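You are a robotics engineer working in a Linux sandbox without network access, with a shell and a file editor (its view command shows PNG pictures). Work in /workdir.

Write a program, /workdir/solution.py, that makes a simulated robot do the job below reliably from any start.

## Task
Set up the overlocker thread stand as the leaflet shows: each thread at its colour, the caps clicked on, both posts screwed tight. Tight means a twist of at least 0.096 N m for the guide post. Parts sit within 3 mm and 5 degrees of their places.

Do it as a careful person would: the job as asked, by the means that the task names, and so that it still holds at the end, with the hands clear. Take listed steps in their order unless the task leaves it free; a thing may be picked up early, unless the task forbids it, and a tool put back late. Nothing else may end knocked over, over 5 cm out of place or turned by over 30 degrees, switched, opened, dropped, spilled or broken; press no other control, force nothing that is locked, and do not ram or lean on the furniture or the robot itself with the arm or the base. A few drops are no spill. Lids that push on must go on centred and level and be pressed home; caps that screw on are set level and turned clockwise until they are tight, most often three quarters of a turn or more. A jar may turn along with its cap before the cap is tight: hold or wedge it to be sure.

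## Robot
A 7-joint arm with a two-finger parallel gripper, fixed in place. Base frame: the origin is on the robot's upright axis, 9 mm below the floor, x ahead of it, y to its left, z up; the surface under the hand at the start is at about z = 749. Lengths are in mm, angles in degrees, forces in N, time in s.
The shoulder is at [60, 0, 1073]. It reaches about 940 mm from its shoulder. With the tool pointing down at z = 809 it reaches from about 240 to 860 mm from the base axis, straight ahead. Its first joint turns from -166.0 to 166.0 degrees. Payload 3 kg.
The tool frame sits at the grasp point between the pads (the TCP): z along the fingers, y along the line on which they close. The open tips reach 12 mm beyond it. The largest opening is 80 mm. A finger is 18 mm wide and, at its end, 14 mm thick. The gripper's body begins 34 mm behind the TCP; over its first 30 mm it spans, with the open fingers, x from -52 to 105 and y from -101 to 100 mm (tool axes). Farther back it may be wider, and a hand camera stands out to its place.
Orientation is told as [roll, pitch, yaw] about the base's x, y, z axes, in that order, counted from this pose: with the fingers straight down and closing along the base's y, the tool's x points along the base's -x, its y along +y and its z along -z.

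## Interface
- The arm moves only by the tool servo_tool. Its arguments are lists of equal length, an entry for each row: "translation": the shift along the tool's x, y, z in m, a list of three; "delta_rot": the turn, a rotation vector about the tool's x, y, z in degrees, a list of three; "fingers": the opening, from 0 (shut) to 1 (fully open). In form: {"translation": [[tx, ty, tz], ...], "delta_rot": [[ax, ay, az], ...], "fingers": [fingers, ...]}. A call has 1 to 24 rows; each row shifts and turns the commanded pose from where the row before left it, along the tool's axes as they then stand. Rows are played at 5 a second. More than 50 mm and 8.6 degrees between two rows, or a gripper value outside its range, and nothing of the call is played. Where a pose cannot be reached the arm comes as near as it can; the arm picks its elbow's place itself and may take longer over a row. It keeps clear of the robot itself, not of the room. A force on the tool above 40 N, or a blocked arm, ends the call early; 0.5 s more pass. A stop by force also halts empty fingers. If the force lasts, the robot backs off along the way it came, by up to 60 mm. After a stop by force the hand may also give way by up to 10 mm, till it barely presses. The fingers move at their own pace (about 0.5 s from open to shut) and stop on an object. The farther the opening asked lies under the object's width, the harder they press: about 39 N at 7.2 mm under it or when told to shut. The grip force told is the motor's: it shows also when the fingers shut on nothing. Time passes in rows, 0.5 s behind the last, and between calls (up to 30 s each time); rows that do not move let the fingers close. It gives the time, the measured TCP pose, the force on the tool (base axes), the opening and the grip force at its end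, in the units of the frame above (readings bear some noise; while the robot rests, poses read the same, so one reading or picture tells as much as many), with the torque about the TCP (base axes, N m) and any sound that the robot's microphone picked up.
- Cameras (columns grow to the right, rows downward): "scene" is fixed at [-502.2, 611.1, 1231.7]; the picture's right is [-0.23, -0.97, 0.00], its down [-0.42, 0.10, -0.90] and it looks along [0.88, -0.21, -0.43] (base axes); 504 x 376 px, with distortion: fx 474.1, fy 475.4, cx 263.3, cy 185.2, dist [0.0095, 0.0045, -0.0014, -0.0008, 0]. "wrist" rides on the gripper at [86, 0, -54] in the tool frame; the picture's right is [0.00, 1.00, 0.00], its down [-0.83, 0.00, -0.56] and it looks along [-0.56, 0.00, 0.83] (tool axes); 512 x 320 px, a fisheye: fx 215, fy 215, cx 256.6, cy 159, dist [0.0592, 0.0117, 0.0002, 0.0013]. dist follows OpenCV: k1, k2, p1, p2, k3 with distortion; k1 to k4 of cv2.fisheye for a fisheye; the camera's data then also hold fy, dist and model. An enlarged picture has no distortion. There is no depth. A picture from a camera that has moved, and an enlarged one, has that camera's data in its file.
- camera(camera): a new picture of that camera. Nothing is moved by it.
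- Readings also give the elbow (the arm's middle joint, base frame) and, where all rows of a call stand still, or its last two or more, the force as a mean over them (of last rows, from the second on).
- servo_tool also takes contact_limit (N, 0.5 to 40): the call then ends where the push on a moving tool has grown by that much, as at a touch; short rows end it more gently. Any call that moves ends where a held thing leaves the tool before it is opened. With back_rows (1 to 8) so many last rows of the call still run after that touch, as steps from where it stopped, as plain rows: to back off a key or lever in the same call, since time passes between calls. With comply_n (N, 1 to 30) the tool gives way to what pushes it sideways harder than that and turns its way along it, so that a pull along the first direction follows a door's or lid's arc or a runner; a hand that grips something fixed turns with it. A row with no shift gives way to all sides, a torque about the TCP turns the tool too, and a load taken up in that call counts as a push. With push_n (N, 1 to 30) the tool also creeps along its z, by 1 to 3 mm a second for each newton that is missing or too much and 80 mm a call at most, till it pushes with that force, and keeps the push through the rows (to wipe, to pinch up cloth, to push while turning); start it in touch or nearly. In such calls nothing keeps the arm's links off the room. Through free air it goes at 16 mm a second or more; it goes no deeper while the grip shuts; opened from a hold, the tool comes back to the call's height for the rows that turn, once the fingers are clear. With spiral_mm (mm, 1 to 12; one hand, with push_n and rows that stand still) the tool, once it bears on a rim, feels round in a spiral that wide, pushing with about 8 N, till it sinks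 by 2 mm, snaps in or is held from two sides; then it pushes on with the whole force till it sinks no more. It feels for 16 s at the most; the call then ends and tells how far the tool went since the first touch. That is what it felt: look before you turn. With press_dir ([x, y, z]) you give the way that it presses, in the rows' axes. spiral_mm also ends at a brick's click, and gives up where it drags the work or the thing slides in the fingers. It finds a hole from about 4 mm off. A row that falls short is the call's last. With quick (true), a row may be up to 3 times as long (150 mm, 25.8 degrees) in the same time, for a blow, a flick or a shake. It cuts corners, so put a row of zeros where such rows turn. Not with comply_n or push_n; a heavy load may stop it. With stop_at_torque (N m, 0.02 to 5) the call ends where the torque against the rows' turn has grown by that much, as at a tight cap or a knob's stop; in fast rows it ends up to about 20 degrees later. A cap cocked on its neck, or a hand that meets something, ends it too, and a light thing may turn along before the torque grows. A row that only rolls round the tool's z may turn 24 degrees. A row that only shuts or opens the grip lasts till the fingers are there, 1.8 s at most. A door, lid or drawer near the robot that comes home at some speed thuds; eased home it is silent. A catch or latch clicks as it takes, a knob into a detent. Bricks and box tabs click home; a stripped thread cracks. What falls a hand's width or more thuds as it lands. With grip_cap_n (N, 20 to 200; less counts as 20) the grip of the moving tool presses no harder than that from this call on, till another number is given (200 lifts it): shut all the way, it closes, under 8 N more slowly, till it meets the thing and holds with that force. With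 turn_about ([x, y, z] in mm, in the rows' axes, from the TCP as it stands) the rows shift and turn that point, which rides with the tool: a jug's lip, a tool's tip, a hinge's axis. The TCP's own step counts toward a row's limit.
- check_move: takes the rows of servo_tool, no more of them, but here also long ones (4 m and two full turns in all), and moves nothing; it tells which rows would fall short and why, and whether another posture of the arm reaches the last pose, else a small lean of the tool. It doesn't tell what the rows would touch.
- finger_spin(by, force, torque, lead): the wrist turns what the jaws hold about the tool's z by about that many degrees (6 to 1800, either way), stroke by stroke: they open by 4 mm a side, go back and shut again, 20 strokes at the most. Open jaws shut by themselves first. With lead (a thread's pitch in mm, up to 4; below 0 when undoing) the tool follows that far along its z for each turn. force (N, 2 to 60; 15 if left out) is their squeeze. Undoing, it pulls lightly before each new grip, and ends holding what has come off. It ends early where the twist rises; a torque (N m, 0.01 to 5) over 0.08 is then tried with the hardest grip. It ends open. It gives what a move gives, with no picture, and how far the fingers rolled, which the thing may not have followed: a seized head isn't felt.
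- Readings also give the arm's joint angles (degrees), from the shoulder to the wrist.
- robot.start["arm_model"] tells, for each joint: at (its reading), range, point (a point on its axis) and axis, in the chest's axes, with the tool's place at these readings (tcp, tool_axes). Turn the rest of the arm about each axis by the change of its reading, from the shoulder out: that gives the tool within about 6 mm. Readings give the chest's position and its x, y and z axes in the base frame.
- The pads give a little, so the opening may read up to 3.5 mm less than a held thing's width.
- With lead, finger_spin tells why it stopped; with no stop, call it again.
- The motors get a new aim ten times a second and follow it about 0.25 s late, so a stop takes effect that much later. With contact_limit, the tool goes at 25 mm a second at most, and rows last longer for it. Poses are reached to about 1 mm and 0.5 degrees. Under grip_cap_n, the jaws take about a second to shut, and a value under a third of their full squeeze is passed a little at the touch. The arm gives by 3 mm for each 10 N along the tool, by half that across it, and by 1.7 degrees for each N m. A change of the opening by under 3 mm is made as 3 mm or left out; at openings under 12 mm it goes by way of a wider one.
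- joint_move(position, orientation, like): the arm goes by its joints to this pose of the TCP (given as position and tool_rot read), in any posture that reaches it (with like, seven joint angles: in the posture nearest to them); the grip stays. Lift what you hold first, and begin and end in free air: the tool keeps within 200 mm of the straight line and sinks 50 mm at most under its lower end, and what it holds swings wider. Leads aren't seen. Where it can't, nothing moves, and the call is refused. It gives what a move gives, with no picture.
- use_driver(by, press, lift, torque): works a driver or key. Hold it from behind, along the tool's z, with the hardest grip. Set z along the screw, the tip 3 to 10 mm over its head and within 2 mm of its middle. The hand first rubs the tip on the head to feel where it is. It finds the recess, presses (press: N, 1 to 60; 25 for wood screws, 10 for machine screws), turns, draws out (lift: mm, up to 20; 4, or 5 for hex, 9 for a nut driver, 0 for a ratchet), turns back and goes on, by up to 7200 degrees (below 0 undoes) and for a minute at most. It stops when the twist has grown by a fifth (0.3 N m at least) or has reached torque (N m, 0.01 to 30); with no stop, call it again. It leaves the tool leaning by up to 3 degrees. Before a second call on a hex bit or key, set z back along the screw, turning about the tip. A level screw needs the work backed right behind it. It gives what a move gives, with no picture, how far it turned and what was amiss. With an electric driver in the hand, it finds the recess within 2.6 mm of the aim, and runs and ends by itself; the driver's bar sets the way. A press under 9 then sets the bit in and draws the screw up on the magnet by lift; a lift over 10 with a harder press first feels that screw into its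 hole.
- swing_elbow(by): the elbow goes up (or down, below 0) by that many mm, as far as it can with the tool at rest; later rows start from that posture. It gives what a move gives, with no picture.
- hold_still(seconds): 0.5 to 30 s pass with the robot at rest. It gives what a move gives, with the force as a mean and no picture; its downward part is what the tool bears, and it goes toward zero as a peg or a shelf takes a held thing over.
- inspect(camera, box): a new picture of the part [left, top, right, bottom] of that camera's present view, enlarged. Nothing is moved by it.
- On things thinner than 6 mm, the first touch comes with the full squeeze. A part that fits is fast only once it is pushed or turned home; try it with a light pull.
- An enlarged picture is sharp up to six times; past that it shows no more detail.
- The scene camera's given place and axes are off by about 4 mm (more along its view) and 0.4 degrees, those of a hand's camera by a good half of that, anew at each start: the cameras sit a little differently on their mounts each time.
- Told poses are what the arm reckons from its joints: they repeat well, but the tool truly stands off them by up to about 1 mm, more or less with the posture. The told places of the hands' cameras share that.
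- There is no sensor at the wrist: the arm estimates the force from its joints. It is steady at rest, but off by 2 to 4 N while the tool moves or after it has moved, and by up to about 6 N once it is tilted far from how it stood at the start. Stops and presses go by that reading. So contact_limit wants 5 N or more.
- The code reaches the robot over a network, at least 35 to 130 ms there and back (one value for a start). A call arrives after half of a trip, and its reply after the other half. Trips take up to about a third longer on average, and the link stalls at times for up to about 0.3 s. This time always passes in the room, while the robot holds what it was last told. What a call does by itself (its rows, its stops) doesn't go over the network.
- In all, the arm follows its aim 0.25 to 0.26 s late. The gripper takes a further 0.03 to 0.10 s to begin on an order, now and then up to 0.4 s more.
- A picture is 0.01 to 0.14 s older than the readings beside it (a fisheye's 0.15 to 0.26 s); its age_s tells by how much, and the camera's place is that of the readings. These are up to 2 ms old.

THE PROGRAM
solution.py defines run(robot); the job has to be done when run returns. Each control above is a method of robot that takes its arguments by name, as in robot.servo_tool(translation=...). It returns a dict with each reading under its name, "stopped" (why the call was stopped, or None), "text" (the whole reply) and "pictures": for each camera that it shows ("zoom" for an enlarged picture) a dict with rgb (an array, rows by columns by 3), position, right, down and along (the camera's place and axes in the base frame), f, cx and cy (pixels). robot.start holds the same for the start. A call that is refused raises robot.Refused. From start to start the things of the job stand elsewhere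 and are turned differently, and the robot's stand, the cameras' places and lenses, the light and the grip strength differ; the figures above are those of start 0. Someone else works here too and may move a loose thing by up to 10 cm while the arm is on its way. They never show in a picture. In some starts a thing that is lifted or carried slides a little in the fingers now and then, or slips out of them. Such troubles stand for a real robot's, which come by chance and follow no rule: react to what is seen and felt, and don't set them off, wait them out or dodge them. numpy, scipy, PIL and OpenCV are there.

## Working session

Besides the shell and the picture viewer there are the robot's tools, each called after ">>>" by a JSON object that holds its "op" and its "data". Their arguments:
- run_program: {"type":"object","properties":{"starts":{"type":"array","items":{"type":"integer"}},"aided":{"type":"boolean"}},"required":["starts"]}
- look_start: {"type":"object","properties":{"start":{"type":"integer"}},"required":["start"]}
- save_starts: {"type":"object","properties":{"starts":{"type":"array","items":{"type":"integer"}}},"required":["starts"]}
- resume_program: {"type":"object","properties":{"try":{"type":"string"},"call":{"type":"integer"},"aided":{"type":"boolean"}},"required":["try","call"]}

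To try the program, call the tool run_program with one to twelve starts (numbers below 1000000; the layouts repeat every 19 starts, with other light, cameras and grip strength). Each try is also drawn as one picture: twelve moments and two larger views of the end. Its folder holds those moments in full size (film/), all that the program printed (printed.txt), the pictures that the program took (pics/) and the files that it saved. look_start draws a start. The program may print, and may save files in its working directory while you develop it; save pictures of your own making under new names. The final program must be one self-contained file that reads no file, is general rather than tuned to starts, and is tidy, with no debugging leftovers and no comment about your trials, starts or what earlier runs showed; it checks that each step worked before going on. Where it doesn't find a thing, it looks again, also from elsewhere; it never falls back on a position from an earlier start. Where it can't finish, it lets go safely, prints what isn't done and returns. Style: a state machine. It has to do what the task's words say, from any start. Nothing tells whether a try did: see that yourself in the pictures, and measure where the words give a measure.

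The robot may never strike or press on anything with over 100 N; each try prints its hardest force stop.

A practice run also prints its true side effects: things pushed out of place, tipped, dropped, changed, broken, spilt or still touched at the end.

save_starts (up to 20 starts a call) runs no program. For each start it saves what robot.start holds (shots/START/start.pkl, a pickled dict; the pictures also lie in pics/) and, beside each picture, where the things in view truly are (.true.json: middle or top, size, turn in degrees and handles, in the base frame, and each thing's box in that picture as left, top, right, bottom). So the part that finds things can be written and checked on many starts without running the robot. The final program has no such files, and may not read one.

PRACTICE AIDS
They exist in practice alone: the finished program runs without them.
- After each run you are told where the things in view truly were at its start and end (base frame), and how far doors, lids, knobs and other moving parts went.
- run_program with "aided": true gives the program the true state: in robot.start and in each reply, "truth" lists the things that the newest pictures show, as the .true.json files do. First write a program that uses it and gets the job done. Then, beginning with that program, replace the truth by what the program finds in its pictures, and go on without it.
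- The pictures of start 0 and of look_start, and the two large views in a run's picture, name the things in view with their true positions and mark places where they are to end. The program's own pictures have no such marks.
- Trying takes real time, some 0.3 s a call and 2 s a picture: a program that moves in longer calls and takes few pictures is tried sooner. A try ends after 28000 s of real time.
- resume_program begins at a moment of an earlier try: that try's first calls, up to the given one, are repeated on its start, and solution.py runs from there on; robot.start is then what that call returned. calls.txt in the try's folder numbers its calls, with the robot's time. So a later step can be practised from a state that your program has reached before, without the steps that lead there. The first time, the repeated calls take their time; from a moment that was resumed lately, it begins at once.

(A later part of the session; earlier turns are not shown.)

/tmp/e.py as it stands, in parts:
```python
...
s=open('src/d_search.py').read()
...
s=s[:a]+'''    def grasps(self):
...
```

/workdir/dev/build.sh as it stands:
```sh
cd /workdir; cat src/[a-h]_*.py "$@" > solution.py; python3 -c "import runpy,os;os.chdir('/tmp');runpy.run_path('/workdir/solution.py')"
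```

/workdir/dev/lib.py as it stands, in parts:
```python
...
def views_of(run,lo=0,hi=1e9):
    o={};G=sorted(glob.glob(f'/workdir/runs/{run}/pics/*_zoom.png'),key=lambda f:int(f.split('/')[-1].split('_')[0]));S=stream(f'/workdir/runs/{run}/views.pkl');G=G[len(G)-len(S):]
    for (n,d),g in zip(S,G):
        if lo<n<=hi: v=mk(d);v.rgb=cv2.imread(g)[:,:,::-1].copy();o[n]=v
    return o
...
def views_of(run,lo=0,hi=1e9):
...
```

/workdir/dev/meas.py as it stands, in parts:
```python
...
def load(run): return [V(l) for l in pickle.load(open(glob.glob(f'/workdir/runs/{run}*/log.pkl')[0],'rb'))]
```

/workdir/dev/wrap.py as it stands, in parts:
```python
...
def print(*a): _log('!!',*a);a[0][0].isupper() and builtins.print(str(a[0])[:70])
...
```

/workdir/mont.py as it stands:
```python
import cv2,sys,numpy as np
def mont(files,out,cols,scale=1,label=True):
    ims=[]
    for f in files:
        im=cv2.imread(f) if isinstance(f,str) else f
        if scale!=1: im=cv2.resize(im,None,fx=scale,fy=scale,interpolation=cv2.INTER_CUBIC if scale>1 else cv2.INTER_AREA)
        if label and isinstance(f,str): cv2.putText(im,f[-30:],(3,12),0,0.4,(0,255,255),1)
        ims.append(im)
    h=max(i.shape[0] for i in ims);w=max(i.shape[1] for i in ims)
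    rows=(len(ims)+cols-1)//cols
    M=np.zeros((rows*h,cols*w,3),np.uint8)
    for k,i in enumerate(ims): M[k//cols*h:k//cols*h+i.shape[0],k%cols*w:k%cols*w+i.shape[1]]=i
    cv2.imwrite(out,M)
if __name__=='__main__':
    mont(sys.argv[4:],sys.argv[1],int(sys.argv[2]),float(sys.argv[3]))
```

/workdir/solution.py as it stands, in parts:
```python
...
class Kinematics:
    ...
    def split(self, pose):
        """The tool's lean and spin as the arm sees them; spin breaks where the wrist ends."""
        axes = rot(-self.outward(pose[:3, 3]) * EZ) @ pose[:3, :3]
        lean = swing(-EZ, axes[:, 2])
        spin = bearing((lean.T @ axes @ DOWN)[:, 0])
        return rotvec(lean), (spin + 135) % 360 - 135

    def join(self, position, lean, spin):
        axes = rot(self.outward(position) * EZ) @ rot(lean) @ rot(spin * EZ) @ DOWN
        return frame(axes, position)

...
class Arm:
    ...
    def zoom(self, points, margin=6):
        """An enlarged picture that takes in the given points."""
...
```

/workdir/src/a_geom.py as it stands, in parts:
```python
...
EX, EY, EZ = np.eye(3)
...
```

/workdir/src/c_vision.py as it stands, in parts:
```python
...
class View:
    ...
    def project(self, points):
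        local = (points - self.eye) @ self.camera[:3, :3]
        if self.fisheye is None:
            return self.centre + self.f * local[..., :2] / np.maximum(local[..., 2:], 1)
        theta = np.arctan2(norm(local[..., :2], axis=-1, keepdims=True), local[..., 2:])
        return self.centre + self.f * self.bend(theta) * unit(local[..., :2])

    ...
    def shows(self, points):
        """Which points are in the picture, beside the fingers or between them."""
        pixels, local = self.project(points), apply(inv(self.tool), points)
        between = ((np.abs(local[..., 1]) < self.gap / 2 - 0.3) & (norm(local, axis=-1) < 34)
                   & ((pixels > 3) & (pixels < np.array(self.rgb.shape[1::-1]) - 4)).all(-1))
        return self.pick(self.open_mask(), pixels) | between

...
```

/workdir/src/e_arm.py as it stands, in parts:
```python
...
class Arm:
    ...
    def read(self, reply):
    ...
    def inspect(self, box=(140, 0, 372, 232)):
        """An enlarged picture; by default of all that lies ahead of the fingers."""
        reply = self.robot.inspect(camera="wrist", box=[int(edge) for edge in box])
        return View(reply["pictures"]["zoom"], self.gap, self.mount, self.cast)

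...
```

>>> {"op": "run_program", "data": {"starts": [210,211,212,213,214,215,216,217,218,228]}}

```text
start 210: the program ran to its end; ended at 1463 s after 834 calls; force stops 0; side effects: cones bar is still touched; picture: runs/038_start210/film.png
truly, at the start (base frame, mm): thread stand foot middle [346.0, 393.0, 813.0], turned 92.0 degrees; grey centring cone middle [582.0, 199.0, 772.0], turned -49.0 degrees; overlocker cone middle [150.0, 689.0, 802.0], turned -40.0 degrees; grey centring cone middle [682.0, 306.0, 772.0], turned -156.0 degrees; overlocker cone middle [134.0, 592.0, 802.0], turned -40.0 degrees; grey centring cone middle [663.0, 165.0, 772.0], turned -21.0 degrees; overlocker cone middle [225.0, 574.0, 802.0], turned -154.0 degrees; grey centring cone middle [719.0, 221.0, 772.0], turned -133.0 degrees; overlocker cone middle [-11.0, 731.0, 772.0], turned 28.0 degrees; thread guide bar middle [533.0, 149.0, 768.0], turned -42.0 degrees; white spindle cap middle [-47.0, 540.0, 758.0], turned -117.0 degrees; white spindle cap middle [54.0, 584.0, 764.0], turned 133.0 degrees; white spindle cap middle [123.0, 499.0, 764.0], turned -1.0 degrees; white spindle cap middle [100.0, 421.0, 758.0], turned -77.0 degrees; guide post middle [622.0, 322.0, 850.0], turned -42.0 degrees; guide post middle [696.0, 255.0, 850.0], turned -42.0 degrees
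truly, at the end (base frame, mm): thread stand foot middle [345.0, 393.0, 813.0], turned 91.0 degrees; overlocker cone middle [352.0, 293.0, 814.0], turned 143.0 degrees; overlocker cone middle [349.0, 360.0, 814.0], turned 90.0 degrees; overlocker cone middle [350.0, 425.0, 814.0], turned -145.0 degrees; overlocker cone middle [349.0, 491.0, 814.0], turned -134.0 degrees; white spindle cap middle [349.0, 426.0, 872.0], turned -18.0 degrees; white spindle cap middle [352.0, 294.0, 872.0], turned -86.0 degrees; white spindle cap middle [351.0, 360.0, 872.0], turned 6.0 degrees; white spindle cap middle [347.0, 492.0, 872.0], turned 4.0 degrees; guide post middle [501.0, 348.0, 866.0], turned -69.0 degrees; guide post middle [597.0, 327.0, 855.0], turned -36.0 degrees; yellow t-shirt middle [11.0, 961.0, 780.0], its own corners (two of the hem, then the upper outer ends) [[57.0, 1026.0, 750.0], [19.0, 964.0, 750.0], [-96.0, 983.0, 749.0], [106.0, 956.0, 749.0]], the middle of its top edge [-58.0, 909.0, 753.0], 20% lying open; parts board middle [120.0, 611.0, 757.0], turned -40.0 degrees; folded blue t-shirt middle [-241.0, 833.0, 779.0], turned -37.0 degrees; folded blue t-shirt middle [-238.0, 843.0, 758.0], turned -40.0 degrees
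pick: the centring cone is not where it was
pick: the fingers met something on their way down
pick: the fingers met something on their way down
pick: the fingers met something on their way down
carry: stopped in row 22: the held thing left the tool; the commanded pose is now the measured one
Stopping: the guide bar is nowhere to be seen.
Not done: guide post, guide post, guide bar

start 211: the program ran to its end; ended at 1655 s after 858 calls; force stops 0; side effects: none; picture: runs/038_start211/film.png
truly, at the start (base frame, mm): thread stand foot middle [506.0, 432.0, 807.0], turned 53.0 degrees; grey centring cone middle [742.0, 330.0, 766.0], turned -102.0 degrees; overlocker cone middle [415.0, 775.0, 796.0], turned 89.0 degrees; grey centring cone middle [697.0, 219.0, 766.0], turned 34.0 degrees; overlocker cone middle [383.0, 626.0, 796.0], turned 50.0 degrees; grey centring cone middle [646.0, 262.0, 766.0], turned 42.0 degrees; overlocker cone middle [336.0, 706.0, 796.0], turned 42.0 degrees; grey centring cone middle [765.0, 220.0, 766.0], turned -153.0 degrees; overlocker cone middle [250.0, 832.0, 766.0], turned 37.0 degrees; thread guide bar middle [619.0, 132.0, 762.0], turned -56.0 degrees; white spindle cap middle [264.0, 689.0, 758.0], turned 38.0 degrees; white spindle cap middle [252.0, 625.0, 758.0], turned 34.0 degrees; white spindle cap middle [287.0, 599.0, 758.0], turned -57.0 degrees; white spindle cap middle [319.0, 520.0, 758.0], turned -2.0 degrees; guide post middle [745.0, 279.0, 844.0], turned -56.0 degrees; guide post middle [802.0, 197.0, 844.0], turned -56.0 degrees
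truly, at the end (base frame, mm): thread stand foot middle [506.0, 432.0, 807.0], turned 53.0 degrees; overlocker cone middle [451.0, 349.0, 808.0], turned 126.0 degrees; overlocker cone middle [490.0, 401.0, 808.0], turned 47.0 degrees; overlocker cone middle [528.0, 455.0, 808.0], turned -24.0 degrees; overlocker cone middle [569.0, 509.0, 808.0], turned 87.0 degrees; thread guide bar middle [488.0, 445.0, 946.0], turned 53.0 degrees; white spindle cap middle [569.0, 509.0, 866.0], turned 45.0 degrees; white spindle cap middle [451.0, 350.0, 866.0], turned 78.0 degrees; white spindle cap middle [490.0, 403.0, 866.0], turned 28.0 degrees; white spindle cap middle [529.0, 456.0, 866.0], turned 43.0 degrees; guide post middle [508.0, 512.0, 857.0], turned -157.0 degrees; guide post middle [429.0, 406.0, 857.0], turned -64.0 degrees; parts board middle [346.0, 673.0, 751.0], turned -57.0 degrees; leaflet middle [727.0, 688.0, 875.0], turned -60.0 degrees
carry: stopped in row 16: the held thing left the tool; the commanded pose is now the measured one
carry: stopped in row 14: the held thing left the tool; the commanded pose is now the measured one
The thread stand is set up.

start 212: the program ran to its end; ended at 1494 s after 854 calls; force stops 0; side effects: none; picture: runs/038_start212/film.png
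truly, at the start (base frame, mm): thread stand foot middle [480.0, 330.0, 800.0], turned 53.0 degrees; grey centring cone middle [632.0, 255.0, 759.0], turned 115.0 degrees; overlocker cone middle [211.0, 783.0, 760.0], turned 31.0 degrees; grey centring cone middle [661.0, 181.0, 759.0], turned -108.0 degrees; overlocker cone middle [313.0, 529.0, 789.0], turned 28.0 degrees; grey centring cone middle [812.0, 104.0, 756.0], turned 20.0 degrees; overlocker cone middle [359.0, 643.0, 789.0], turned 33.0 degrees; grey centring cone middle [740.0, 223.0, 759.0], turned 88.0 degrees; overlocker cone middle [146.0, 716.0, 759.0], turned 47.0 degrees; thread guide bar middle [597.0, 67.0, 755.0], turned -42.0 degrees; white spindle cap middle [69.0, 590.0, 745.0], turned 26.0 degrees; white spindle cap middle [252.0, 605.0, 751.0], turned -96.0 degrees; white spindle cap middle [273.0, 448.0, 751.0], turned -65.0 degrees; white spindle cap middle [335.0, 459.0, 749.0], turned 121.0 degrees; guide post middle [684.0, 240.0, 837.0], turned -42.0 degrees; guide post middle [759.0, 173.0, 837.0], turned -42.0 degrees
truly, at the end (base frame, mm): thread stand foot middle [480.0, 330.0, 800.0], turned 53.0 degrees; overlocker cone middle [424.0, 248.0, 801.0], turned 78.0 degrees; overlocker cone middle [463.0, 300.0, 801.0], turned 26.0 degrees; overlocker cone middle [503.0, 352.0, 801.0], turned 17.0 degrees; overlocker cone middle [543.0, 407.0, 801.0], turned 38.0 degrees; thread guide bar middle [463.0, 343.0, 939.0], turned 53.0 degrees; white spindle cap middle [503.0, 354.0, 859.0], turned -41.0 degrees; white spindle cap middle [543.0, 406.0, 859.0], turned -44.0 degrees; white spindle cap middle [424.0, 248.0, 859.0], turned -56.0 degrees; white spindle cap middle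 [464.0, 301.0, 859.0], turned -85.0 degrees; guide post middle [403.0, 305.0, 849.0], turned -4.0 degrees; guide post middle [483.0, 411.0, 849.0], turned 74.0 degrees; leaflet middle [704.0, 563.0, 868.0], turned -48.0 degrees; parts board middle [665.0, 143.0, 746.0], turned -42.0 degrees
verify: the arm fell short
pick: the fingers met something on their way down
The thread stand is set up.

start 213: the program ran to its end; ended at 1429 s after 780 calls; force stops 0; side effects: none; picture: runs/038_start213/film.png
truly, at the start (base frame, mm): thread stand foot middle [400.0, 394.0, 796.0], turned 17.0 degrees; grey centring cone middle [547.0, 324.0, 752.0], turned -54.0 degrees; overlocker cone middle [236.0, 729.0, 784.0], turned 139.0 degrees; grey centring cone middle [595.0, 155.0, 755.0], turned -172.0 degrees; overlocker cone middle [287.0, 572.0, 784.0], turned -175.0 degrees; grey centring cone middle [713.0, 151.0, 755.0], turned 21.0 degrees; overlocker cone middle [324.0, 676.0, 784.0], turned 134.0 degrees; grey centring cone middle [612.0, 350.0, 755.0], turned -64.0 degrees; overlocker cone middle [57.0, 717.0, 754.0], turned -128.0 degrees; thread guide bar middle [521.0, 124.0, 750.0], turned -48.0 degrees; white spindle cap middle [70.0, 629.0, 744.0], turned 149.0 degrees; white spindle cap middle [130.0, 568.0, 746.0], turned -133.0 degrees; white spindle cap middle [236.0, 630.0, 746.0], turned 49.0 degrees; white spindle cap middle [204.0, 520.0, 746.0], turned -122.0 degrees; guide post middle [628.0, 286.0, 833.0], turned -48.0 degrees; guide post middle [694.0, 211.0, 833.0], turned -48.0 degrees
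truly, at the end (base frame, mm): thread stand foot middle [399.0, 395.0, 796.0], turned 17.0 degrees; overlocker cone middle [306.0, 360.0, 796.0], turned -174.0 degrees; overlocker cone middle [370.0, 380.0, 796.0], turned -37.0 degrees; overlocker cone middle [433.0, 399.0, 796.0], turned -139.0 degrees; overlocker cone middle [495.0, 419.0, 796.0], turned -59.0 degrees; thread guide bar middle [393.0, 416.0, 934.0], turned 17.0 degrees; white spindle cap middle [306.0, 361.0, 855.0], turned -121.0 degrees; white spindle cap middle [432.0, 400.0, 855.0], turned 136.0 degrees; white spindle cap middle [369.0, 380.0, 855.0], turned 98.0 degrees; white spindle cap middle [495.0, 419.0, 855.0], turned -107.0 degrees; guide post middle [322.0, 419.0, 845.0], turned 158.0 degrees; guide post middle [449.0, 458.0, 845.0], turned 99.0 degrees; parts board middle [244.0, 624.0, 740.0], turned -45.0 degrees
The thread stand is set up.

start 214: the program ran to its end; ended at 1532 s after 852 calls; force stops 0; side effects: none; picture: runs/038_start214/film.png
truly, at the start (base frame, mm): thread stand foot middle [480.0, 293.0, 810.0], turned 9.0 degrees; grey centring cone middle [722.0, 117.0, 769.0], turned 169.0 degrees; overlocker cone middle [356.0, 425.0, 798.0], turned -118.0 degrees; grey centring cone middle [726.0, -23.0, 769.0], turned 168.0 degrees; overlocker cone middle [333.0, 501.0, 798.0], turned -59.0 degrees; grey centring cone middle [642.0, 198.0, 769.0], turned 28.0 degrees; overlocker cone middle [128.0, 623.0, 768.0], turned 38.0 degrees; grey centring cone middle [774.0, 11.0, 769.0], turned -175.0 degrees; overlocker cone middle [280.0, 709.0, 769.0], turned 26.0 degrees; thread guide bar middle [541.0, 6.0, 764.0], turned -60.0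 degrees; white spindle cap middle [255.0, 552.0, 760.0], turned -155.0 degrees; white spindle cap middle [208.0, 497.0, 760.0], turned -149.0 degrees; white spindle cap middle [249.0, 431.0, 760.0], turned -162.0 degrees; white spindle cap middle [293.0, 402.0, 760.0], turned -59.0 degrees; guide post middle [679.0, 142.0, 847.0], turned -60.0 degrees; guide post middle [728.0, 55.0, 847.0], turned -60.0 degrees
truly, at the end (base frame, mm): thread stand foot middle [480.0, 293.0, 810.0], turned 9.0 degrees; overlocker cone middle [383.0, 271.0, 810.0], turned -175.0 degrees; overlocker cone middle [448.0, 282.0, 810.0], turned -156.0 degrees; overlocker cone middle [513.0, 294.0, 810.0], turned 49.0 degrees; overlocker cone middle [578.0, 305.0, 810.0], turned 120.0 degrees; thread guide bar middle [476.0, 314.0, 948.0], turned 10.0 degrees; white spindle cap middle [578.0, 304.0, 869.0], turned -40.0 degrees; white spindle cap middle [383.0, 272.0, 869.0], turned 86.0 degrees; white spindle cap middle [448.0, 283.0, 869.0], turned -134.0 degrees; white spindle cap middle [513.0, 293.0, 869.0], turned -89.0 degrees; guide post middle [537.0, 349.0, 859.0], turned -159.0 degrees; guide post middle [407.0, 327.0, 859.0], turned 154.0 degrees; leaflet middle [752.0, 465.0, 877.0], turned -51.0 degrees; parts board middle [629.0, 57.0, 756.0], turned -60.0 degrees
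pick: the cap is not where it was
The thread stand is set up.

start 215: the program ran to its end; ended at 1421 s after 781 calls; force stops 0; side effects: none; picture: runs/038_start215/film.png
truly, at the start (base frame, mm): thread stand foot middle [645.0, -99.0, 810.0], turned 142.0 degrees; grey centring cone middle [641.0, -561.0, 766.0], turned 48.0 degrees; overlocker cone middle [876.0, 323.0, 769.0], turned 146.0 degrees; grey centring cone middle [679.0, -325.0, 769.0], turned 160.0 degrees; overlocker cone middle [669.0, 135.0, 798.0], turned 166.0 degrees; grey centring cone middle [601.0, -279.0, 766.0], turned 35.0 degrees; overlocker cone middle [734.0, 68.0, 798.0], turned -82.0 degrees; grey centring cone middle [588.0, -343.0, 769.0], turned 106.0 degrees; overlocker cone middle [815.0, 144.0, 798.0], turned -89.0 degrees; thread guide bar middle [503.0, -399.0, 764.0], turned -101.0 degrees; white spindle cap middle [759.0, 238.0, 760.0], turned 178.0 degrees; white spindle cap middle [638.0, 229.0, 760.0], turned -107.0 degrees; white spindle cap middle [621.0, 173.0, 760.0], turned -107.0 degrees; white spindle cap middle [586.0, 120.0, 760.0], turned -94.0 degrees; guide post middle [696.0, -386.0, 847.0], turned -101.0 degrees; guide post middle [677.0, -484.0, 847.0], turned -101.0 degrees
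truly, at the end (base frame, mm): thread stand foot middle [645.0, -99.0, 810.0], turned 142.0 degrees; overlocker cone middle [726.0, -156.0, 810.0], turned -76.0 degrees; overlocker cone middle [673.0, -117.0, 810.0], turned -93.0 degrees; overlocker cone middle [622.0, -74.0, 810.0], turned -179.0 degrees; overlocker cone middle [570.0, -35.0, 810.0], turned -26.0 degrees; thread guide bar middle [632.0, -116.0, 949.0], turned 142.0 degrees; white spindle cap middle [674.0, -116.0, 869.0], turned -91.0 degrees; white spindle cap middle [571.0, -34.0, 869.0], turned -37.0 degrees; white spindle cap middle [622.0, -75.0, 869.0], turned 42.0 degrees; white spindle cap middle [726.0, -157.0, 869.0], turned 175.0 degrees; guide post middle [669.0, -176.0, 859.0], turned 93.0 degrees; guide post middle [565.0, -94.0, 859.0], turned 131.0 degrees; leaflet middle [986.0, -140.0, 878.0], turned -118.0 degrees; parts board middle [603.0, -419.0, 756.0], turned -101.0 degrees
The thread stand is set up.

start 216: the program ran to its end; ended at 1512 s after 833 calls; force stops 0; side effects: none; picture: runs/038_start216/film.png
truly, at the start (base frame, mm): thread stand foot middle [513.0, 303.0, 814.0], turned -171.0 degrees; grey centring cone middle [769.0, 146.0, 773.0], turned 158.0 degrees; overlocker cone middle [364.0, 684.0, 802.0], turned -77.0 degrees; grey centring cone middle [842.0, 29.0, 770.0], turned 97.0 degrees; overlocker cone middle [328.0, 426.0, 802.0], turned -12.0 degrees; grey centring cone middle [659.0, 225.0, 770.0], turned -64.0 degrees; overlocker cone middle [441.0, 537.0, 802.0], turned -55.0 degrees; grey centring cone middle [640.0, 157.0, 773.0], turned -81.0 degrees; overlocker cone middle [197.0, 692.0, 773.0], turned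 -139.0 degrees; thread guide bar middle [595.0, 12.0, 768.0], turned -53.0 degrees; white spindle cap middle [210.0, 570.0, 764.0], turned -55.0 degrees; white spindle cap middle [221.0, 522.0, 764.0], turned -180.0 degrees; white spindle cap middle [383.0, 564.0, 764.0], turned 38.0 degrees; white spindle cap middle [385.0, 480.0, 764.0], turned -122.0 degrees; guide post middle [716.0, 164.0, 851.0], turned -53.0 degrees; guide post middle [775.0, 84.0, 851.0], turned -53.0 degrees
truly, at the end (base frame, mm): thread stand foot middle [513.0, 303.0, 814.0], turned -172.0 degrees; overlocker cone middle [611.0, 324.0, 814.0], turned -52.0 degrees; overlocker cone middle [544.0, 314.0, 814.0], turned 164.0 degrees; overlocker cone middle [481.0, 303.0, 814.0], turned -125.0 degrees; overlocker cone middle [414.0, 294.0, 814.0], turned 128.0 degrees; thread guide bar middle [517.0, 281.0, 953.0], turned -171.0 degrees; white spindle cap middle [480.0, 303.0, 873.0], turned 10.0 degrees; white spindle cap middle [414.0, 294.0, 873.0], turned -59.0 degrees; white spindle cap middle [545.0, 313.0, 873.0], turned 61.0 degrees; white spindle cap middle [610.0, 323.0, 873.0], turned -117.0 degrees; guide post middle [455.0, 248.0, 863.0], turned -6.0 degrees; guide post middle [585.0, 268.0, 863.0], turned 140.0 degrees
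pick: the fingers met something on their way down
The thread stand is set up.

start 217: the program ran to its end; ended at 1530 s after 820 calls; force stops 0; side effects: none; picture: runs/038_start217/film.png
truly, at the start (base frame, mm): thread stand foot middle [510.0, 401.0, 799.0], turned 37.0 degrees; grey centring cone middle [749.0, 241.0, 758.0], turned -77.0 degrees; overlocker cone middle [397.0, 812.0, 788.0], turned 68.0 degrees; grey centring cone middle [699.0, 330.0, 758.0], turned 46.0 degrees; overlocker cone middle [381.0, 642.0, 788.0], turned -155.0 degrees; grey centring cone middle [813.0, 163.0, 758.0], turned -92.0 degrees; overlocker cone middle [548.0, 602.0, 758.0], turned -139.0 degrees; grey centring cone middle [634.0, 309.0, 757.0], turned 27.0 degrees; overlocker cone middle [290.0, 709.0, 788.0], turned 121.0 degrees; thread guide bar middle [630.0, 133.0, 754.0], turned -48.0 degrees; white spindle cap middle [214.0, 758.0, 749.0], turned 142.0 degrees; white spindle cap middle [167.0, 646.0, 744.0], turned 34.0 degrees; white spindle cap middle [286.0, 620.0, 750.0], turned -54.0 degrees; white spindle cap middle [349.0, 540.0, 747.0], turned -25.0 degrees; guide post middle [735.0, 296.0, 836.0], turned -48.0 degrees; guide post middle [802.0, 222.0, 836.0], turned -48.0 degrees
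truly, at the end (base frame, mm): thread stand foot middle [509.0, 401.0, 799.0], turned 38.0 degrees; overlocker cone middle [433.0, 336.0, 800.0], turned 4.0 degrees; overlocker cone middle [485.0, 378.0, 800.0], turned 59.0 degrees; overlocker cone middle [539.0, 418.0, 800.0], turned 67.0 degrees; overlocker cone middle [592.0, 458.0, 800.0], turned -55.0 degrees; thread guide bar middle [495.0, 419.0, 938.0], turned 37.0 degrees; white spindle cap middle [591.0, 458.0, 858.0], turned 152.0 degrees; white spindle cap middle [539.0, 417.0, 858.0], turned 132.0 degrees; white spindle cap middle [486.0, 377.0, 858.0], turned 68.0 degrees; white spindle cap middle [434.0, 337.0, 858.0], turned -115.0 degrees; guide post middle [429.0, 398.0, 848.0], turned 114.0 degrees; guide post middle [534.0, 478.0, 848.0], turned 169.0 degrees; leaflet middle [763.0, 653.0, 867.0], turned -56.0 degrees; parts board middle [706.0, 202.0, 745.0], turned -48.0 degrees
pick: the centring cone is not where it was
The thread stand is set up.

start 218: the program ran to its end; ended at 1380 s after 781 calls; force stops 0; side effects: none; picture: runs/038_start218/film.png
truly, at the start (base frame, mm): thread stand foot middle [714.0, 258.0, 801.0], turned 123.0 degrees; grey centring cone middle [727.0, -21.0, 760.0], turned -31.0 degrees; overlocker cone middle [643.0, 644.0, 789.0], turned -76.0 degrees; grey centring cone middle [793.0, 46.0, 760.0], turned 71.0 degrees; overlocker cone middle [593.0, 464.0, 789.0], turned 138.0 degrees; grey centring cone middle [679.0, 46.0, 760.0], turned -107.0 degrees; overlocker cone middle [679.0, 478.0, 789.0], turned -80.0 degrees; grey centring cone middle [765.0, -159.0, 760.0], turned -22.0 degrees; overlocker cone middle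 [570.0, 612.0, 789.0], turned -80.0 degrees; thread guide bar middle [626.0, -78.0, 755.0], turned -82.0 degrees; white spindle cap middle [463.0, 577.0, 751.0], turned -43.0 degrees; white spindle cap middle [575.0, 543.0, 751.0], turned 150.0 degrees; white spindle cap middle [477.0, 511.0, 751.0], turned -124.0 degrees; white spindle cap middle [504.0, 415.0, 751.0], turned -87.0 degrees; guide post middle [805.0, -2.0, 838.0], turned -82.0 degrees; guide post middle [819.0, -101.0, 838.0], turned -82.0 degrees
truly, at the end (base frame, mm): thread stand foot middle [713.0, 257.0, 801.0], turned 123.0 degrees; overlocker cone middle [771.0, 177.0, 801.0], turned -13.0 degrees; overlocker cone middle [734.0, 233.0, 801.0], turned -10.0 degrees; overlocker cone middle [699.0, 288.0, 801.0], turned -67.0 degrees; overlocker cone middle [663.0, 343.0, 801.0], turned -89.0 degrees; thread guide bar middle [695.0, 245.0, 940.0], turned 123.0 degrees; white spindle cap middle [663.0, 343.0, 860.0], turned 24.0 degrees; white spindle cap middle [699.0, 288.0, 860.0], turned 98.0 degrees; white spindle cap middle [771.0, 177.0, 860.0], turned -173.0 degrees; white spindle cap middle [735.0, 232.0, 860.0], turned -132.0 degrees; guide post middle [710.0, 177.0, 850.0], turned -101.0 degrees; guide post middle [639.0, 288.0, 850.0], turned -81.0 degrees; leaflet middle [932.0, 358.0, 869.0], turned -76.0 degrees; parts board middle [727.0, -64.0, 747.0], turned -82.0 degrees
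pick: the cap is not where it was
pick: the fingers met something on their way down
The thread stand is set up.

start 228: the program ran to its end; ended at 1334 s after 750 calls; force stops 0; side effects: none; picture: runs/038_start228/film.png
truly, at the start (base frame, mm): thread stand foot middle [347.0, 439.0, 801.0], turned 59.0 degrees; grey centring cone middle [591.0, 183.0, 760.0], turned -163.0 degrees; overlocker cone middle [148.0, 758.0, 790.0], turned -178.0 degrees; grey centring cone middle [604.0, 339.0, 758.0], turned -129.0 degrees; overlocker cone middle [230.0, 703.0, 790.0], turned 110.0 degrees; grey centring cone middle [694.0, 81.0, 760.0], turned -68.0 degrees; overlocker cone middle [272.0, 623.0, 790.0], turned -41.0 degrees; grey centring cone middle [536.0, 305.0, 754.0], turned 41.0 degrees; overlocker cone middle [136.0, 611.0, 790.0], turned 135.0 degrees; thread guide bar middle [565.0, 107.0, 756.0], turned -43.0 degrees; white spindle cap middle [25.0, 614.0, 752.0], turned 125.0 degrees; white spindle cap middle [72.0, 540.0, 752.0], turned 34.0 degrees; white spindle cap middle [110.0, 499.0, 752.0], turned -176.0 degrees; white spindle cap middle [215.0, 546.0, 752.0], turned -12.0 degrees; guide post middle [658.0, 277.0, 838.0], turned -43.0 degrees; guide post middle [731.0, 208.0, 838.0], turned -43.0 degrees
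truly, at the end (base frame, mm): thread stand foot middle [346.0, 439.0, 801.0], turned 59.0 degrees; overlocker cone middle [300.0, 351.0, 802.0], turned 167.0 degrees; overlocker cone middle [332.0, 408.0, 802.0], turned 37.0 degrees; overlocker cone middle [366.0, 465.0, 802.0], turned -152.0 degrees; overlocker cone middle [400.0, 522.0, 802.0], turned 85.0 degrees; thread guide bar middle [328.0, 450.0, 940.0], turned 59.0 degrees; white spindle cap middle [368.0, 465.0, 860.0], turned -64.0 degrees; white spindle cap middle [300.0, 352.0, 860.0], turned -171.0 degrees; white spindle cap middle [401.0, 521.0, 860.0], turned -128.0 degrees; white spindle cap middle [334.0, 408.0, 860.0], turned 100.0 degrees; guide post middle [341.0, 519.0, 851.0], turned 115.0 degrees; guide post middle [273.0, 406.0, 851.0], turned 129.0 degrees; leaflet middle [585.0, 660.0, 869.0], turned -43.0 degrees
The thread stand is set up.
```

View /workdir/runs/038_start210/film.png

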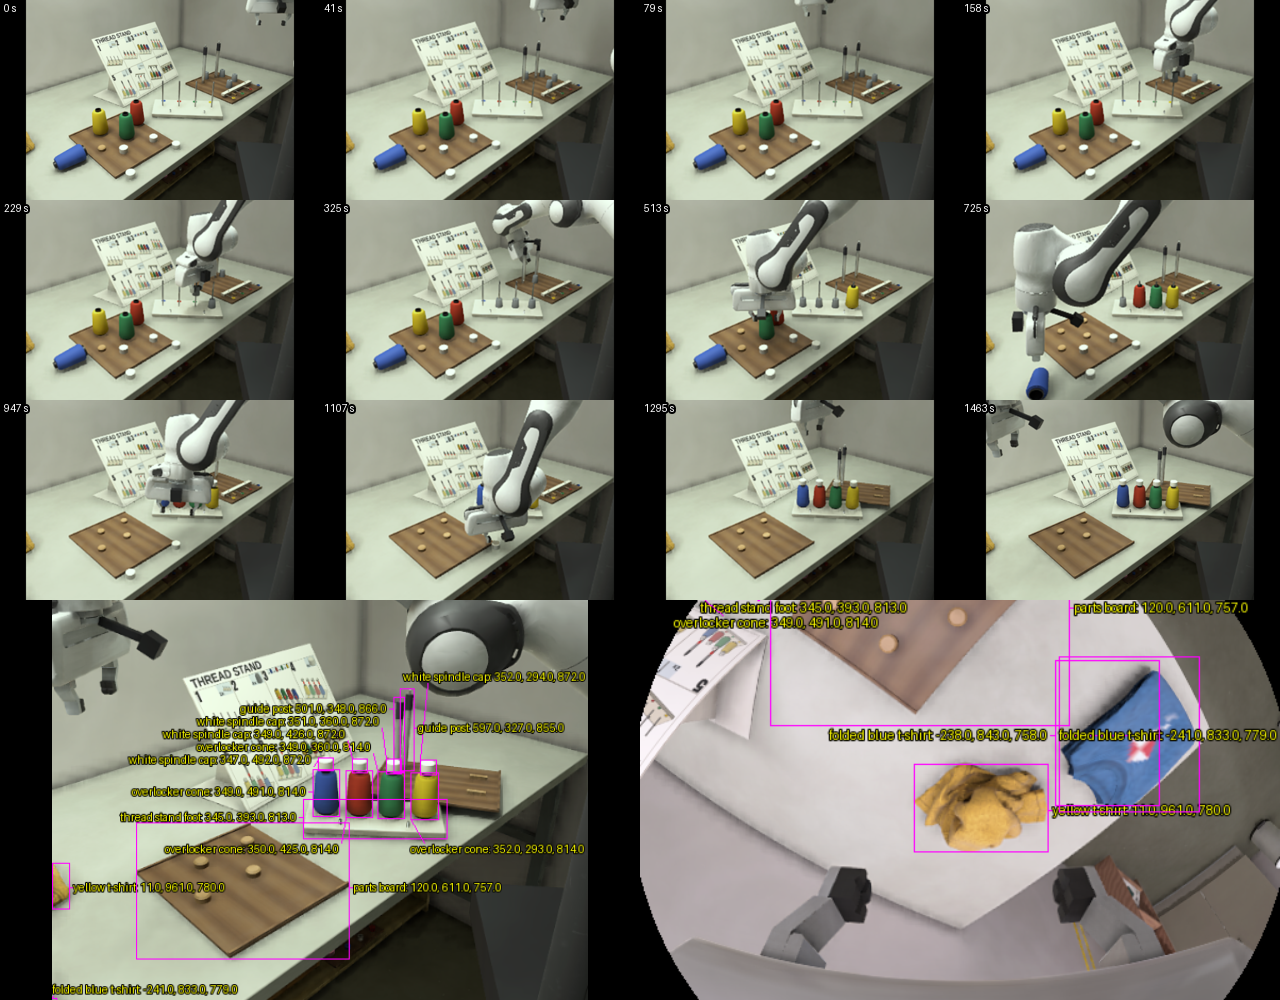

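```bash
cd /workdir && cmp solution.py dev/clean_038.py && cat > dev/calls.py <<'EOF'
import sys
run,a,b=sys.argv[1],float(sys.argv[2]),float(sys.argv[3])
out=[];p=0
for l in (l.split() for l in open(f'runs/{run}/calls.txt')):
    t=float(l[1])
    if a<t<b: out.append((f'[{l[0]}]' if l[3]=='inspect' else f'{t-p:.1f}')+('' if l[3] in('inspect','servo_tool') else l[3][:2]))
    p=t
print(' '.join(out))
EOF
cat > dev/pics.py <<'EOF'
import sys,glob,cv2,numpy as np
run=sys.argv[1]
L=[int(l.split()[0]) for l in open(f'runs/{run}/calls.txt') if 'inspect' in l]
P=sorted(glob.glob(f'runs/{run}/pics/*zoom.png'),key=lambda s:int(s.split('/')[-1].split('_')[0]))
ims=[cv2.putText(cv2.resize(cv2.imread(P[L.index(int(k))]),(320,320),interpolation=cv2.INTER_AREA),k,(5,20),0,.6,(0,0,255),2) for k in sys.argv[2:]]
while len(ims)%4: ims.append(ims[0]*0)
cv2.imwrite('/tmp/a.png',np.vstack([np.hstack(ims[i:i+4]) for i in range(0,len(ims),4)]))
EOF
python3 dev/calls.py 038_start210 950 1500
```

```text
4.1 1.6 [554] 0.8 2.8 1.1 1.2 3.9 3.5 2.2 [562] [563] 3.3 1.6 [566] [567] 3.1 1.6 [570] 0.8 2.9 1.6 1.4 5.7 1.6 1.5 [578] [579] 2.0 [581] 1.3 1.7 2.1 1.7 1.4 2.0 1.6 [589] [590] 3.3 1.6 [593] [594] 2.2 5.5 2.6 1.4 2.7 1.2 1.2 1.1 1.2 1.2 1.1 1.2 0.8 2.0 1.6 [610] [611] 3.3 1.6 [614] [615] 5.2 2.2 [618] [619] 3.3 1.6 [622] [623] 6.9 3.2 1.2sw 1.6 [628] 0.8 2.9 1.1 1.4 3.9 2.7 1.6 [636] [637] 5.5 1.8 1.5 [641] [642] 6.9 1.2 1.2sw 1.5 [647] 0.8 2.8 1.1 1.2 4.0 2.6 1.6 [655] [656] 5.6 1.6 [659] [660] 5.3 1.6sw 1.5 [664] 0.8 2.9 1.6 1.4 4.8 1.6 [671] [672] 1.9 [674] 1.3 1.8 1.9 2.0 1.4 1.9 1.6 [682] [683] 3.4 1.5 [686] [687] 2.1 3.7 1.4 2.9 1.2 1.2 1.1 1.2 1.1 1.2 0.8 1.9 1.5 [701] [702] 3.3 1.5 [705] [706] 5.0 1.6 [709] [710] 3.3 1.6 [713] [714] 3.8 1.5 [717] 0.8 5.0 1.5 1.4 5.4 1.1 1.2 0.7 2.5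 1.6 [728] 3.6 1.3sw 1.5 [732] 4.5 1.6 [735] 35.4 0.8 1.5 [739] 1.9 1.6 [742] 2.1 1.6 [745] 1.9 1.6 [748] 2.1 1.6 [751] 1.9 1.6 [754] 2.2 1.6 [757] 2.2 1.6 [760] 2.1 1.6 [763] 2.1 1.6 [766] 2.0 1.6 [769] 2.1 1.5 [772] 2.1 1.6 [775] 32.8 1.3sw 1.6 [779] 2.0 1.6 [782] 2.0 1.6 [785] 2.1 1.6 [788] 2.1 1.6 [791] 3.0 1.6 [794] 2.3 1.6 [797] 2.1 1.5 [800] 2.1 1.6 [803] 2.1 1.6 [806] 2.1 1.6 [809] 2.1 1.6 [812] 2.1 1.6 [815] 2.2 1.6 [818] 2.1 1.5 [821] 2.1 1.5 [824] 2.1 1.6 [827] 2.2 1.6 [830] 2.1 1.6 [833] 30.8
```

```bash
cd /workdir && python3 dev/pics.py 038_start210 709 710 713 714 717 728 732 735 && cat > dev/x_show.py <<'EOF'

def run(robot):
    s=robot.start
    print({k:s.get(k) for k in ("position","tool_rot","force","moment","finger_gap","heard","stopped")})
    r=robot.hold_still(seconds=1)
    print({k:r.get(k) for k in ("position","force","mean force","moment")})
    r=robot.inspect(camera="scene",box=[290,50,480,200])
    for t in r["truth"]:
        if 'post' in str(t) or 'board' in str(t): print(t)
EOF
sh dev/build.sh dev/x_show.py
```

```text
(no output)
```

View /tmp/a.png

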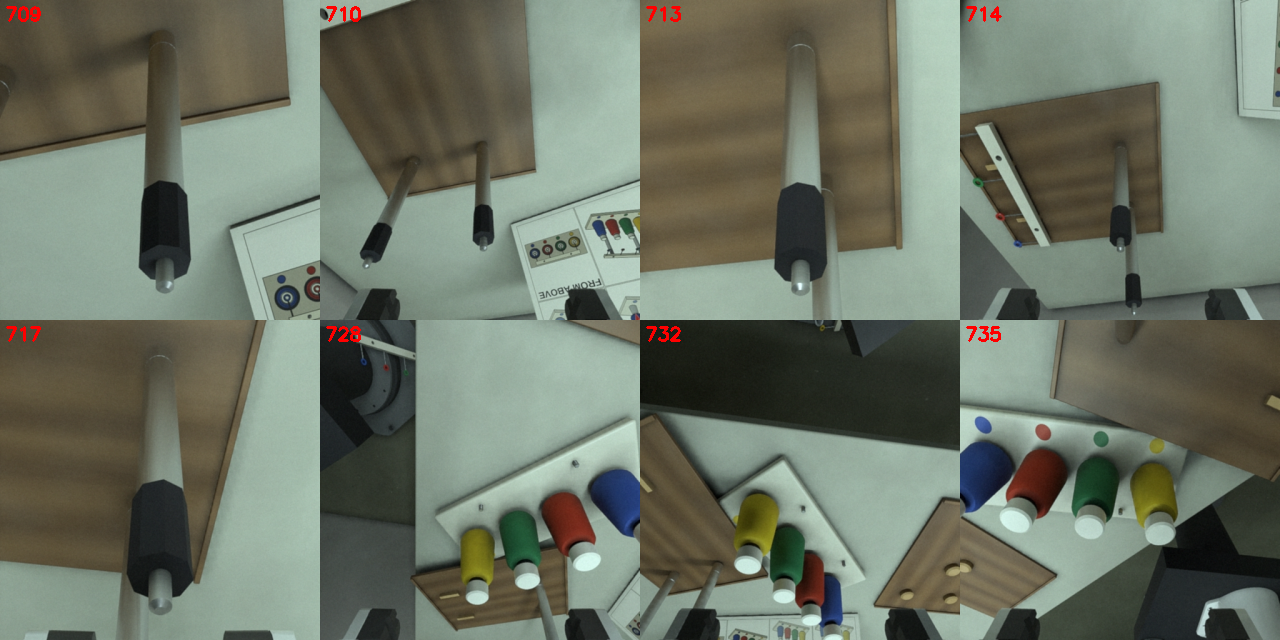

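>>> {"op": "resume_program", "data": {"try": "038_start210", "call": 721, "aided": true}}

```text
start 210: the program ran to its end; ended at 1223 s after 2 calls; force stops 0; side effects: cones post0 is still touched; picture: runs/039_start210/film.png
truly, at the start (base frame, mm): thread stand foot middle [346.0, 393.0, 813.0], turned 92.0 degrees; grey centring cone middle [582.0, 199.0, 772.0], turned -49.0 degrees; overlocker cone middle [150.0, 689.0, 802.0], turned -40.0 degrees; grey centring cone middle [682.0, 306.0, 772.0], turned -156.0 degrees; overlocker cone middle [134.0, 592.0, 802.0], turned -40.0 degrees; grey centring cone middle [663.0, 165.0, 772.0], turned -21.0 degrees; overlocker cone middle [225.0, 574.0, 802.0], turned -154.0 degrees; grey centring cone middle [719.0, 221.0, 772.0], turned -133.0 degrees; overlocker cone middle [-11.0, 731.0, 772.0], turned 28.0 degrees; thread guide bar middle [533.0, 149.0, 768.0], turned -42.0 degrees; white spindle cap middle [-47.0, 540.0, 758.0], turned -117.0 degrees; white spindle cap middle [54.0, 584.0, 764.0], turned 133.0 degrees; white spindle cap middle [123.0, 499.0, 764.0], turned -1.0 degrees; white spindle cap middle [100.0, 421.0, 758.0], turned -77.0 degrees; guide post middle [622.0, 322.0, 850.0], turned -42.0 degrees; guide post middle [696.0, 255.0, 850.0], turned -42.0 degrees
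truly, at the end (base frame, mm): thread stand foot middle [346.0, 393.0, 813.0], turned 92.0 degrees; overlocker cone middle [356.0, 294.0, 814.0], turned 141.0 degrees; overlocker cone middle [353.0, 359.0, 814.0], turned 87.0 degrees; overlocker cone middle [351.0, 425.0, 814.0], turned -145.0 degrees; overlocker cone middle [349.0, 491.0, 814.0], turned -133.0 degrees; thread guide bar middle [533.0, 149.0, 768.0], turned -42.0 degrees; white spindle cap middle [350.0, 426.0, 872.0], turned -17.0 degrees; white spindle cap middle [355.0, 294.0, 872.0], turned -85.0 degrees; white spindle cap middle [352.0, 360.0, 872.0], turned 7.0 degrees; white spindle cap middle [348.0, 492.0, 872.0], turned 5.0 degrees; guide post middle [621.0, 321.0, 861.0], turned -44.0 degrees; guide post middle [696.0, 255.0, 850.0], turned -42.0 degrees; parts board middle [602.0, 225.0, 759.0], turned -42.0 degrees; leaflet middle [575.0, 635.0, 881.0], turned -29.0 degrees
{'position': [619.8, 322.0, 948.8], 'tool_rot': [-0.3, -0.1, -34.6], 'force': [0.7, -0.2, -0.5], 'moment': [0.0, 0.06, -0.01], 'finger_gap': 17.2, 'heard': None, 'stopped': None}
{'position': [619.9, 321.9, 948.7], 'force': [0.8, 0.0, -0.8], 'mean force': [0.76, -0.06, -0.65], 'moment': [-0.02, 0.07, 0.01]}
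{'name': 'guide post', 'centre': [621.0, 321.0, 861.0], 'size': [18.0, 18.0, 192.0], 'yaw': -44.0, 'tilt': 0, 'foot_top_z': [765.0, 957.0]}
{'name': 'guide post', 'centre': [696.0, 255.0, 850.0], 'size': [18.0, 18.0, 192.0], 'yaw': -42.0, 'tilt': 0, 'foot_top_z': [754.0, 946.0]}
```

```bash
cd /workdir && grep -n -A14 "def crossing" src/f_room.py; python3 - <<'EOF'
import glob,re,collections
o=collections.defaultdict(list)
for f in sorted(glob.glob('runs/01[0-9]*/trace.txt')+glob.glob('runs/02[0-9]*/trace.txt')):
    last=None
    for blk in re.split(r'\n(?=[A-Z])',open(f).read()):
        h=blk.split('\n')[0]
        for m in re.finditer(r'(?:gap [\d.]+|held s[\d.]+ moved ([\d.]+)) (\[.*?\])',blk):
            if m[1] and float(m[1])>4: o[re.sub(r'.* r\d+ (?:\w+ )?([a-z]+).*',r'\1',h)].append(f'{m[1]}')
            last=m[2]
for k,v in o.items(): print(k,sorted(v,key=float))
EOF
grep "^LOOK\|^PICK" runs/029_start118/trace.txt | tail -4; cat > /tmp/t.py <<'EOF'
exec(open('dev/lib.py').read())
import pickle
run='029_start118'
F=open(f'runs/{run}/states.pkl','rb');S=[]
try:
    while 1:S.append(pickle.load(F))
except EOFError:pass
picks=[d for n,d in S if n=='pick'][-3:]
p0=picks[0]['parts'][picks[0]['part']][0];print(p0[:3,3],picks[0]['table'])
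V=views_of(run,picks[1]['call']-9,picks[2]['call'])
ims=[]
for k,v in V.items():
    if v.shows(p0[:3,3]) and v.shows(p0[:3,3]+30*EZ):
        im=np.ascontiguousarray(np.uint8(v.rgb)[...,::-1]);c=v.project(p0[:3,3]+10*EZ).astype(int)
        if c.min()<50: continue
        im=cv2.resize(im[c[1]-50:c[1]+50,c[0]-50:c[0]+50],(400,400))
        for z in (0,10,20,30):
            q=((v.project(p0[:3,3]+z*EZ)-c+50.5)*4).astype(int);cv2.circle(im,tuple(q),2,(0,0,255),-1)
        ims.append(im)
cv2.imwrite('/tmp/a.png',np.hstack(ims[:3]))
EOF
python3 /tmp/t.py
```

```text
293:    def crossing(self, way, skin, floor):
294-        """The lowest heights at which the tool can follow a way with the points that it carries."""
295-        points = spread_out(way, skin)
296-        rise = np.maximum(self.relief.depth(points, 22), floor - points[..., 2].min(1))
297-        links, room = self.links(way)
298-        rise = np.maximum(rise, np.where(room > 0, self.relief.depth(links, 22), rise))
299-        return np.array(way)[:, 2, 3] + rise
thread ['4.5', '4.6', '5.4', '5.4', '5.5', '6.1', '6.3', '27.1']
cone ['4.2', '5.6']
cap ['4.1', '5.6', '5.9', '6.1', '6.1', '7.3', '8.5']
post ['5.1']
LOOK c661 t1148 r1214 guide post 13 
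PICK c669 t1160 r1223 guide post 13 
LOOK c697 t1303 r1443 guide bar 14 
PICK c705 t1314 r1452 guide bar 14 
[694.51 210.71 736.17] 730.3921734102507
```

View /tmp/a.png

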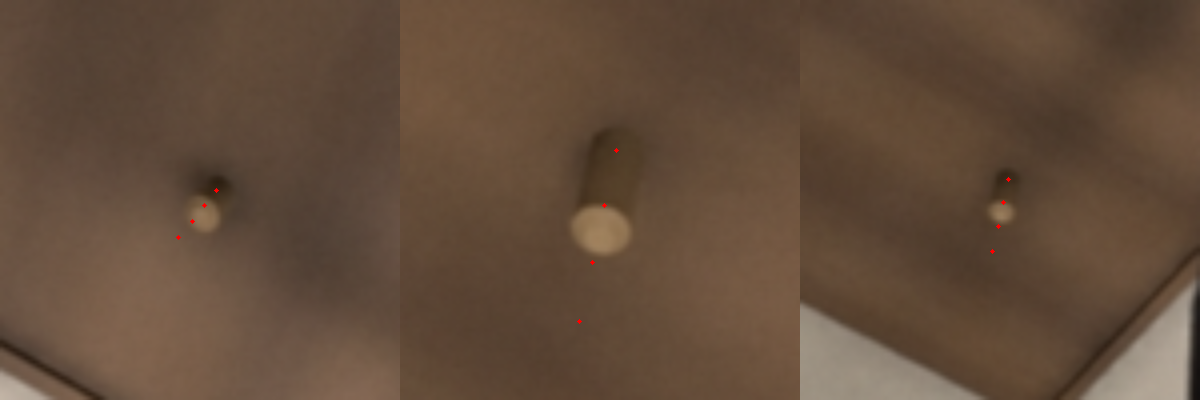

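```bash
cd /workdir && grep -n "joint_move" runs/038_start2*/calls.txt; python3 dev/calls.py 038_start212 1080 1400; echo; grep -n -A32 "^def support" src/c_vision.py; grep -n "IN_FINGERS\|^COARSE\|^FINE" src/*.py; sed -n 100,106p src/a_geom.py
```

```text
runs/038_start210/calls.txt:111:111 186.7 s joint_move
runs/038_start212/calls.txt:418:418 680.0 s joint_move
runs/038_start216/calls.txt:427:427 733.5 s joint_move
1.1 3.8 8.4fi 1.2 3.8 8.9fi 1.2 3.8 8.4fi 1.2 3.9 8.3fi 1.1 4.0 8.7fi 1.2 3.7 8.3fi 1.2 3.7 13.9fi 1.1 3.8 10.9fi 1.1 3.8 1.7 2.6 1.6 [716] [717] 3.3 1.5 [720] [721] 4.6 1.6 [724] [725] 3.3 1.6 [728] [729] 5.9 1.6 [732] 0.8 4.7 1.6 1.3 5.6 0.8 2.1 [740] [741] 1.5 [743] 1.3 1.7 1.4 5.4fi 1.2 3.7 8.4fi 1.1 3.8 8.8fi 1.1 3.8 8.3fi 1.2 3.7 8.6fi 1.2 3.7 8.5fi 1.1 3.8 8.7fi 1.1 3.8 15.0fi 1.2 3.7 10.6fi 1.1 3.7 1.8 2.9 0.9sw 1.6 [778] [779] 3.2 1.6 [782] [783] 4.2 1.6 [786] [787] 3.3

242:def support(shape, pose, views, others=(), least=0.25):
243-    """The share of a shape's visible outline that lies on edges; 0 if too little is in view."""
244-    hits = []
245-    for view in views:
246-        points, tangents, share = visible_outline(shape, pose, view, others)
247-        if share >= least:
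248-            reach = max(0.45 * view.scale(apply(pose, shape.middle)), 1.0)
249-            hits.append(np.minimum(2 * match_edges(view, points, tangents, reach)[2], 1))
250-    return float(np.concatenate(hits).mean()) if hits else 0.0
251-
252-
253-def calibrate(mount, foot, views):
254-    """The camera mount and foot pose that best agree with the foot as fitted in each view."""
255-    marks = np.array([(x, y, z) for x in (-99, 99) for y, z in ((-42, 0), (51, 0), (0, 80))])
256-    seen = [(view.tool, apply(inv(view.camera) @ pose, marks)) for view, pose in views]
257-
258-    def poses(x):
259-        return mount @ frame(rot(x[3:6]), x[:3]), foot @ frame(rot(x[9:]), x[6:9])
260-
261-    def misfit(x):
262-        camera, stand = poses(x)
263-        gaps = [apply(tool @ camera, local) - apply(stand, marks) for tool, local in seen]
264-        return np.concatenate([np.ravel(gaps), 0.03 * x[:3], 0.3 * x[3:6]])
265-
266-    result = least_squares(misfit, np.zeros(12), loss="soft_l1", f_scale=0.3)
267-    return (*poses(result.x), float(np.median(np.abs(result.fun[:-6]))))
268-
269-
270-def colour_rows(view, height):
271-    """Level frames of rows of small patches in the kit's colour order, x from yellow to blue."""
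272-    spots = [[place for place, width in view.blobs(colour, height) if 5 < width < 26]
273-             for colour in COLOURS]
274-    found = []
src/c_vision.py:218:IN_FINGERS = (4, 1, 4, 3, 8, 2)
src/c_vision.py:219:COARSE = (4, 3, 2, 1.2, 0.7)
src/c_vision.py:220:FINE = (1.5, 0.9, 0.6)
src/c_vision.py:221:FINEST = (1.2, 0.7, 0.5, 0.3)
src/h_job.py:194:                pose = fit(shape, start, [view], coarse + FINEST, IN_FINGERS, pivot=arm.pose)
    return frame(rot(bearing(pose[:3, 0]) * EZ), pose[:3, 3])


def grid(half, step, first=EX, second=EY):
    ticks = step * np.arange(-int(half / step), int(half / step) + 1)
    return (ticks[:, None, None] * first + ticks[:, None] * second).reshape(-1, 3)
```

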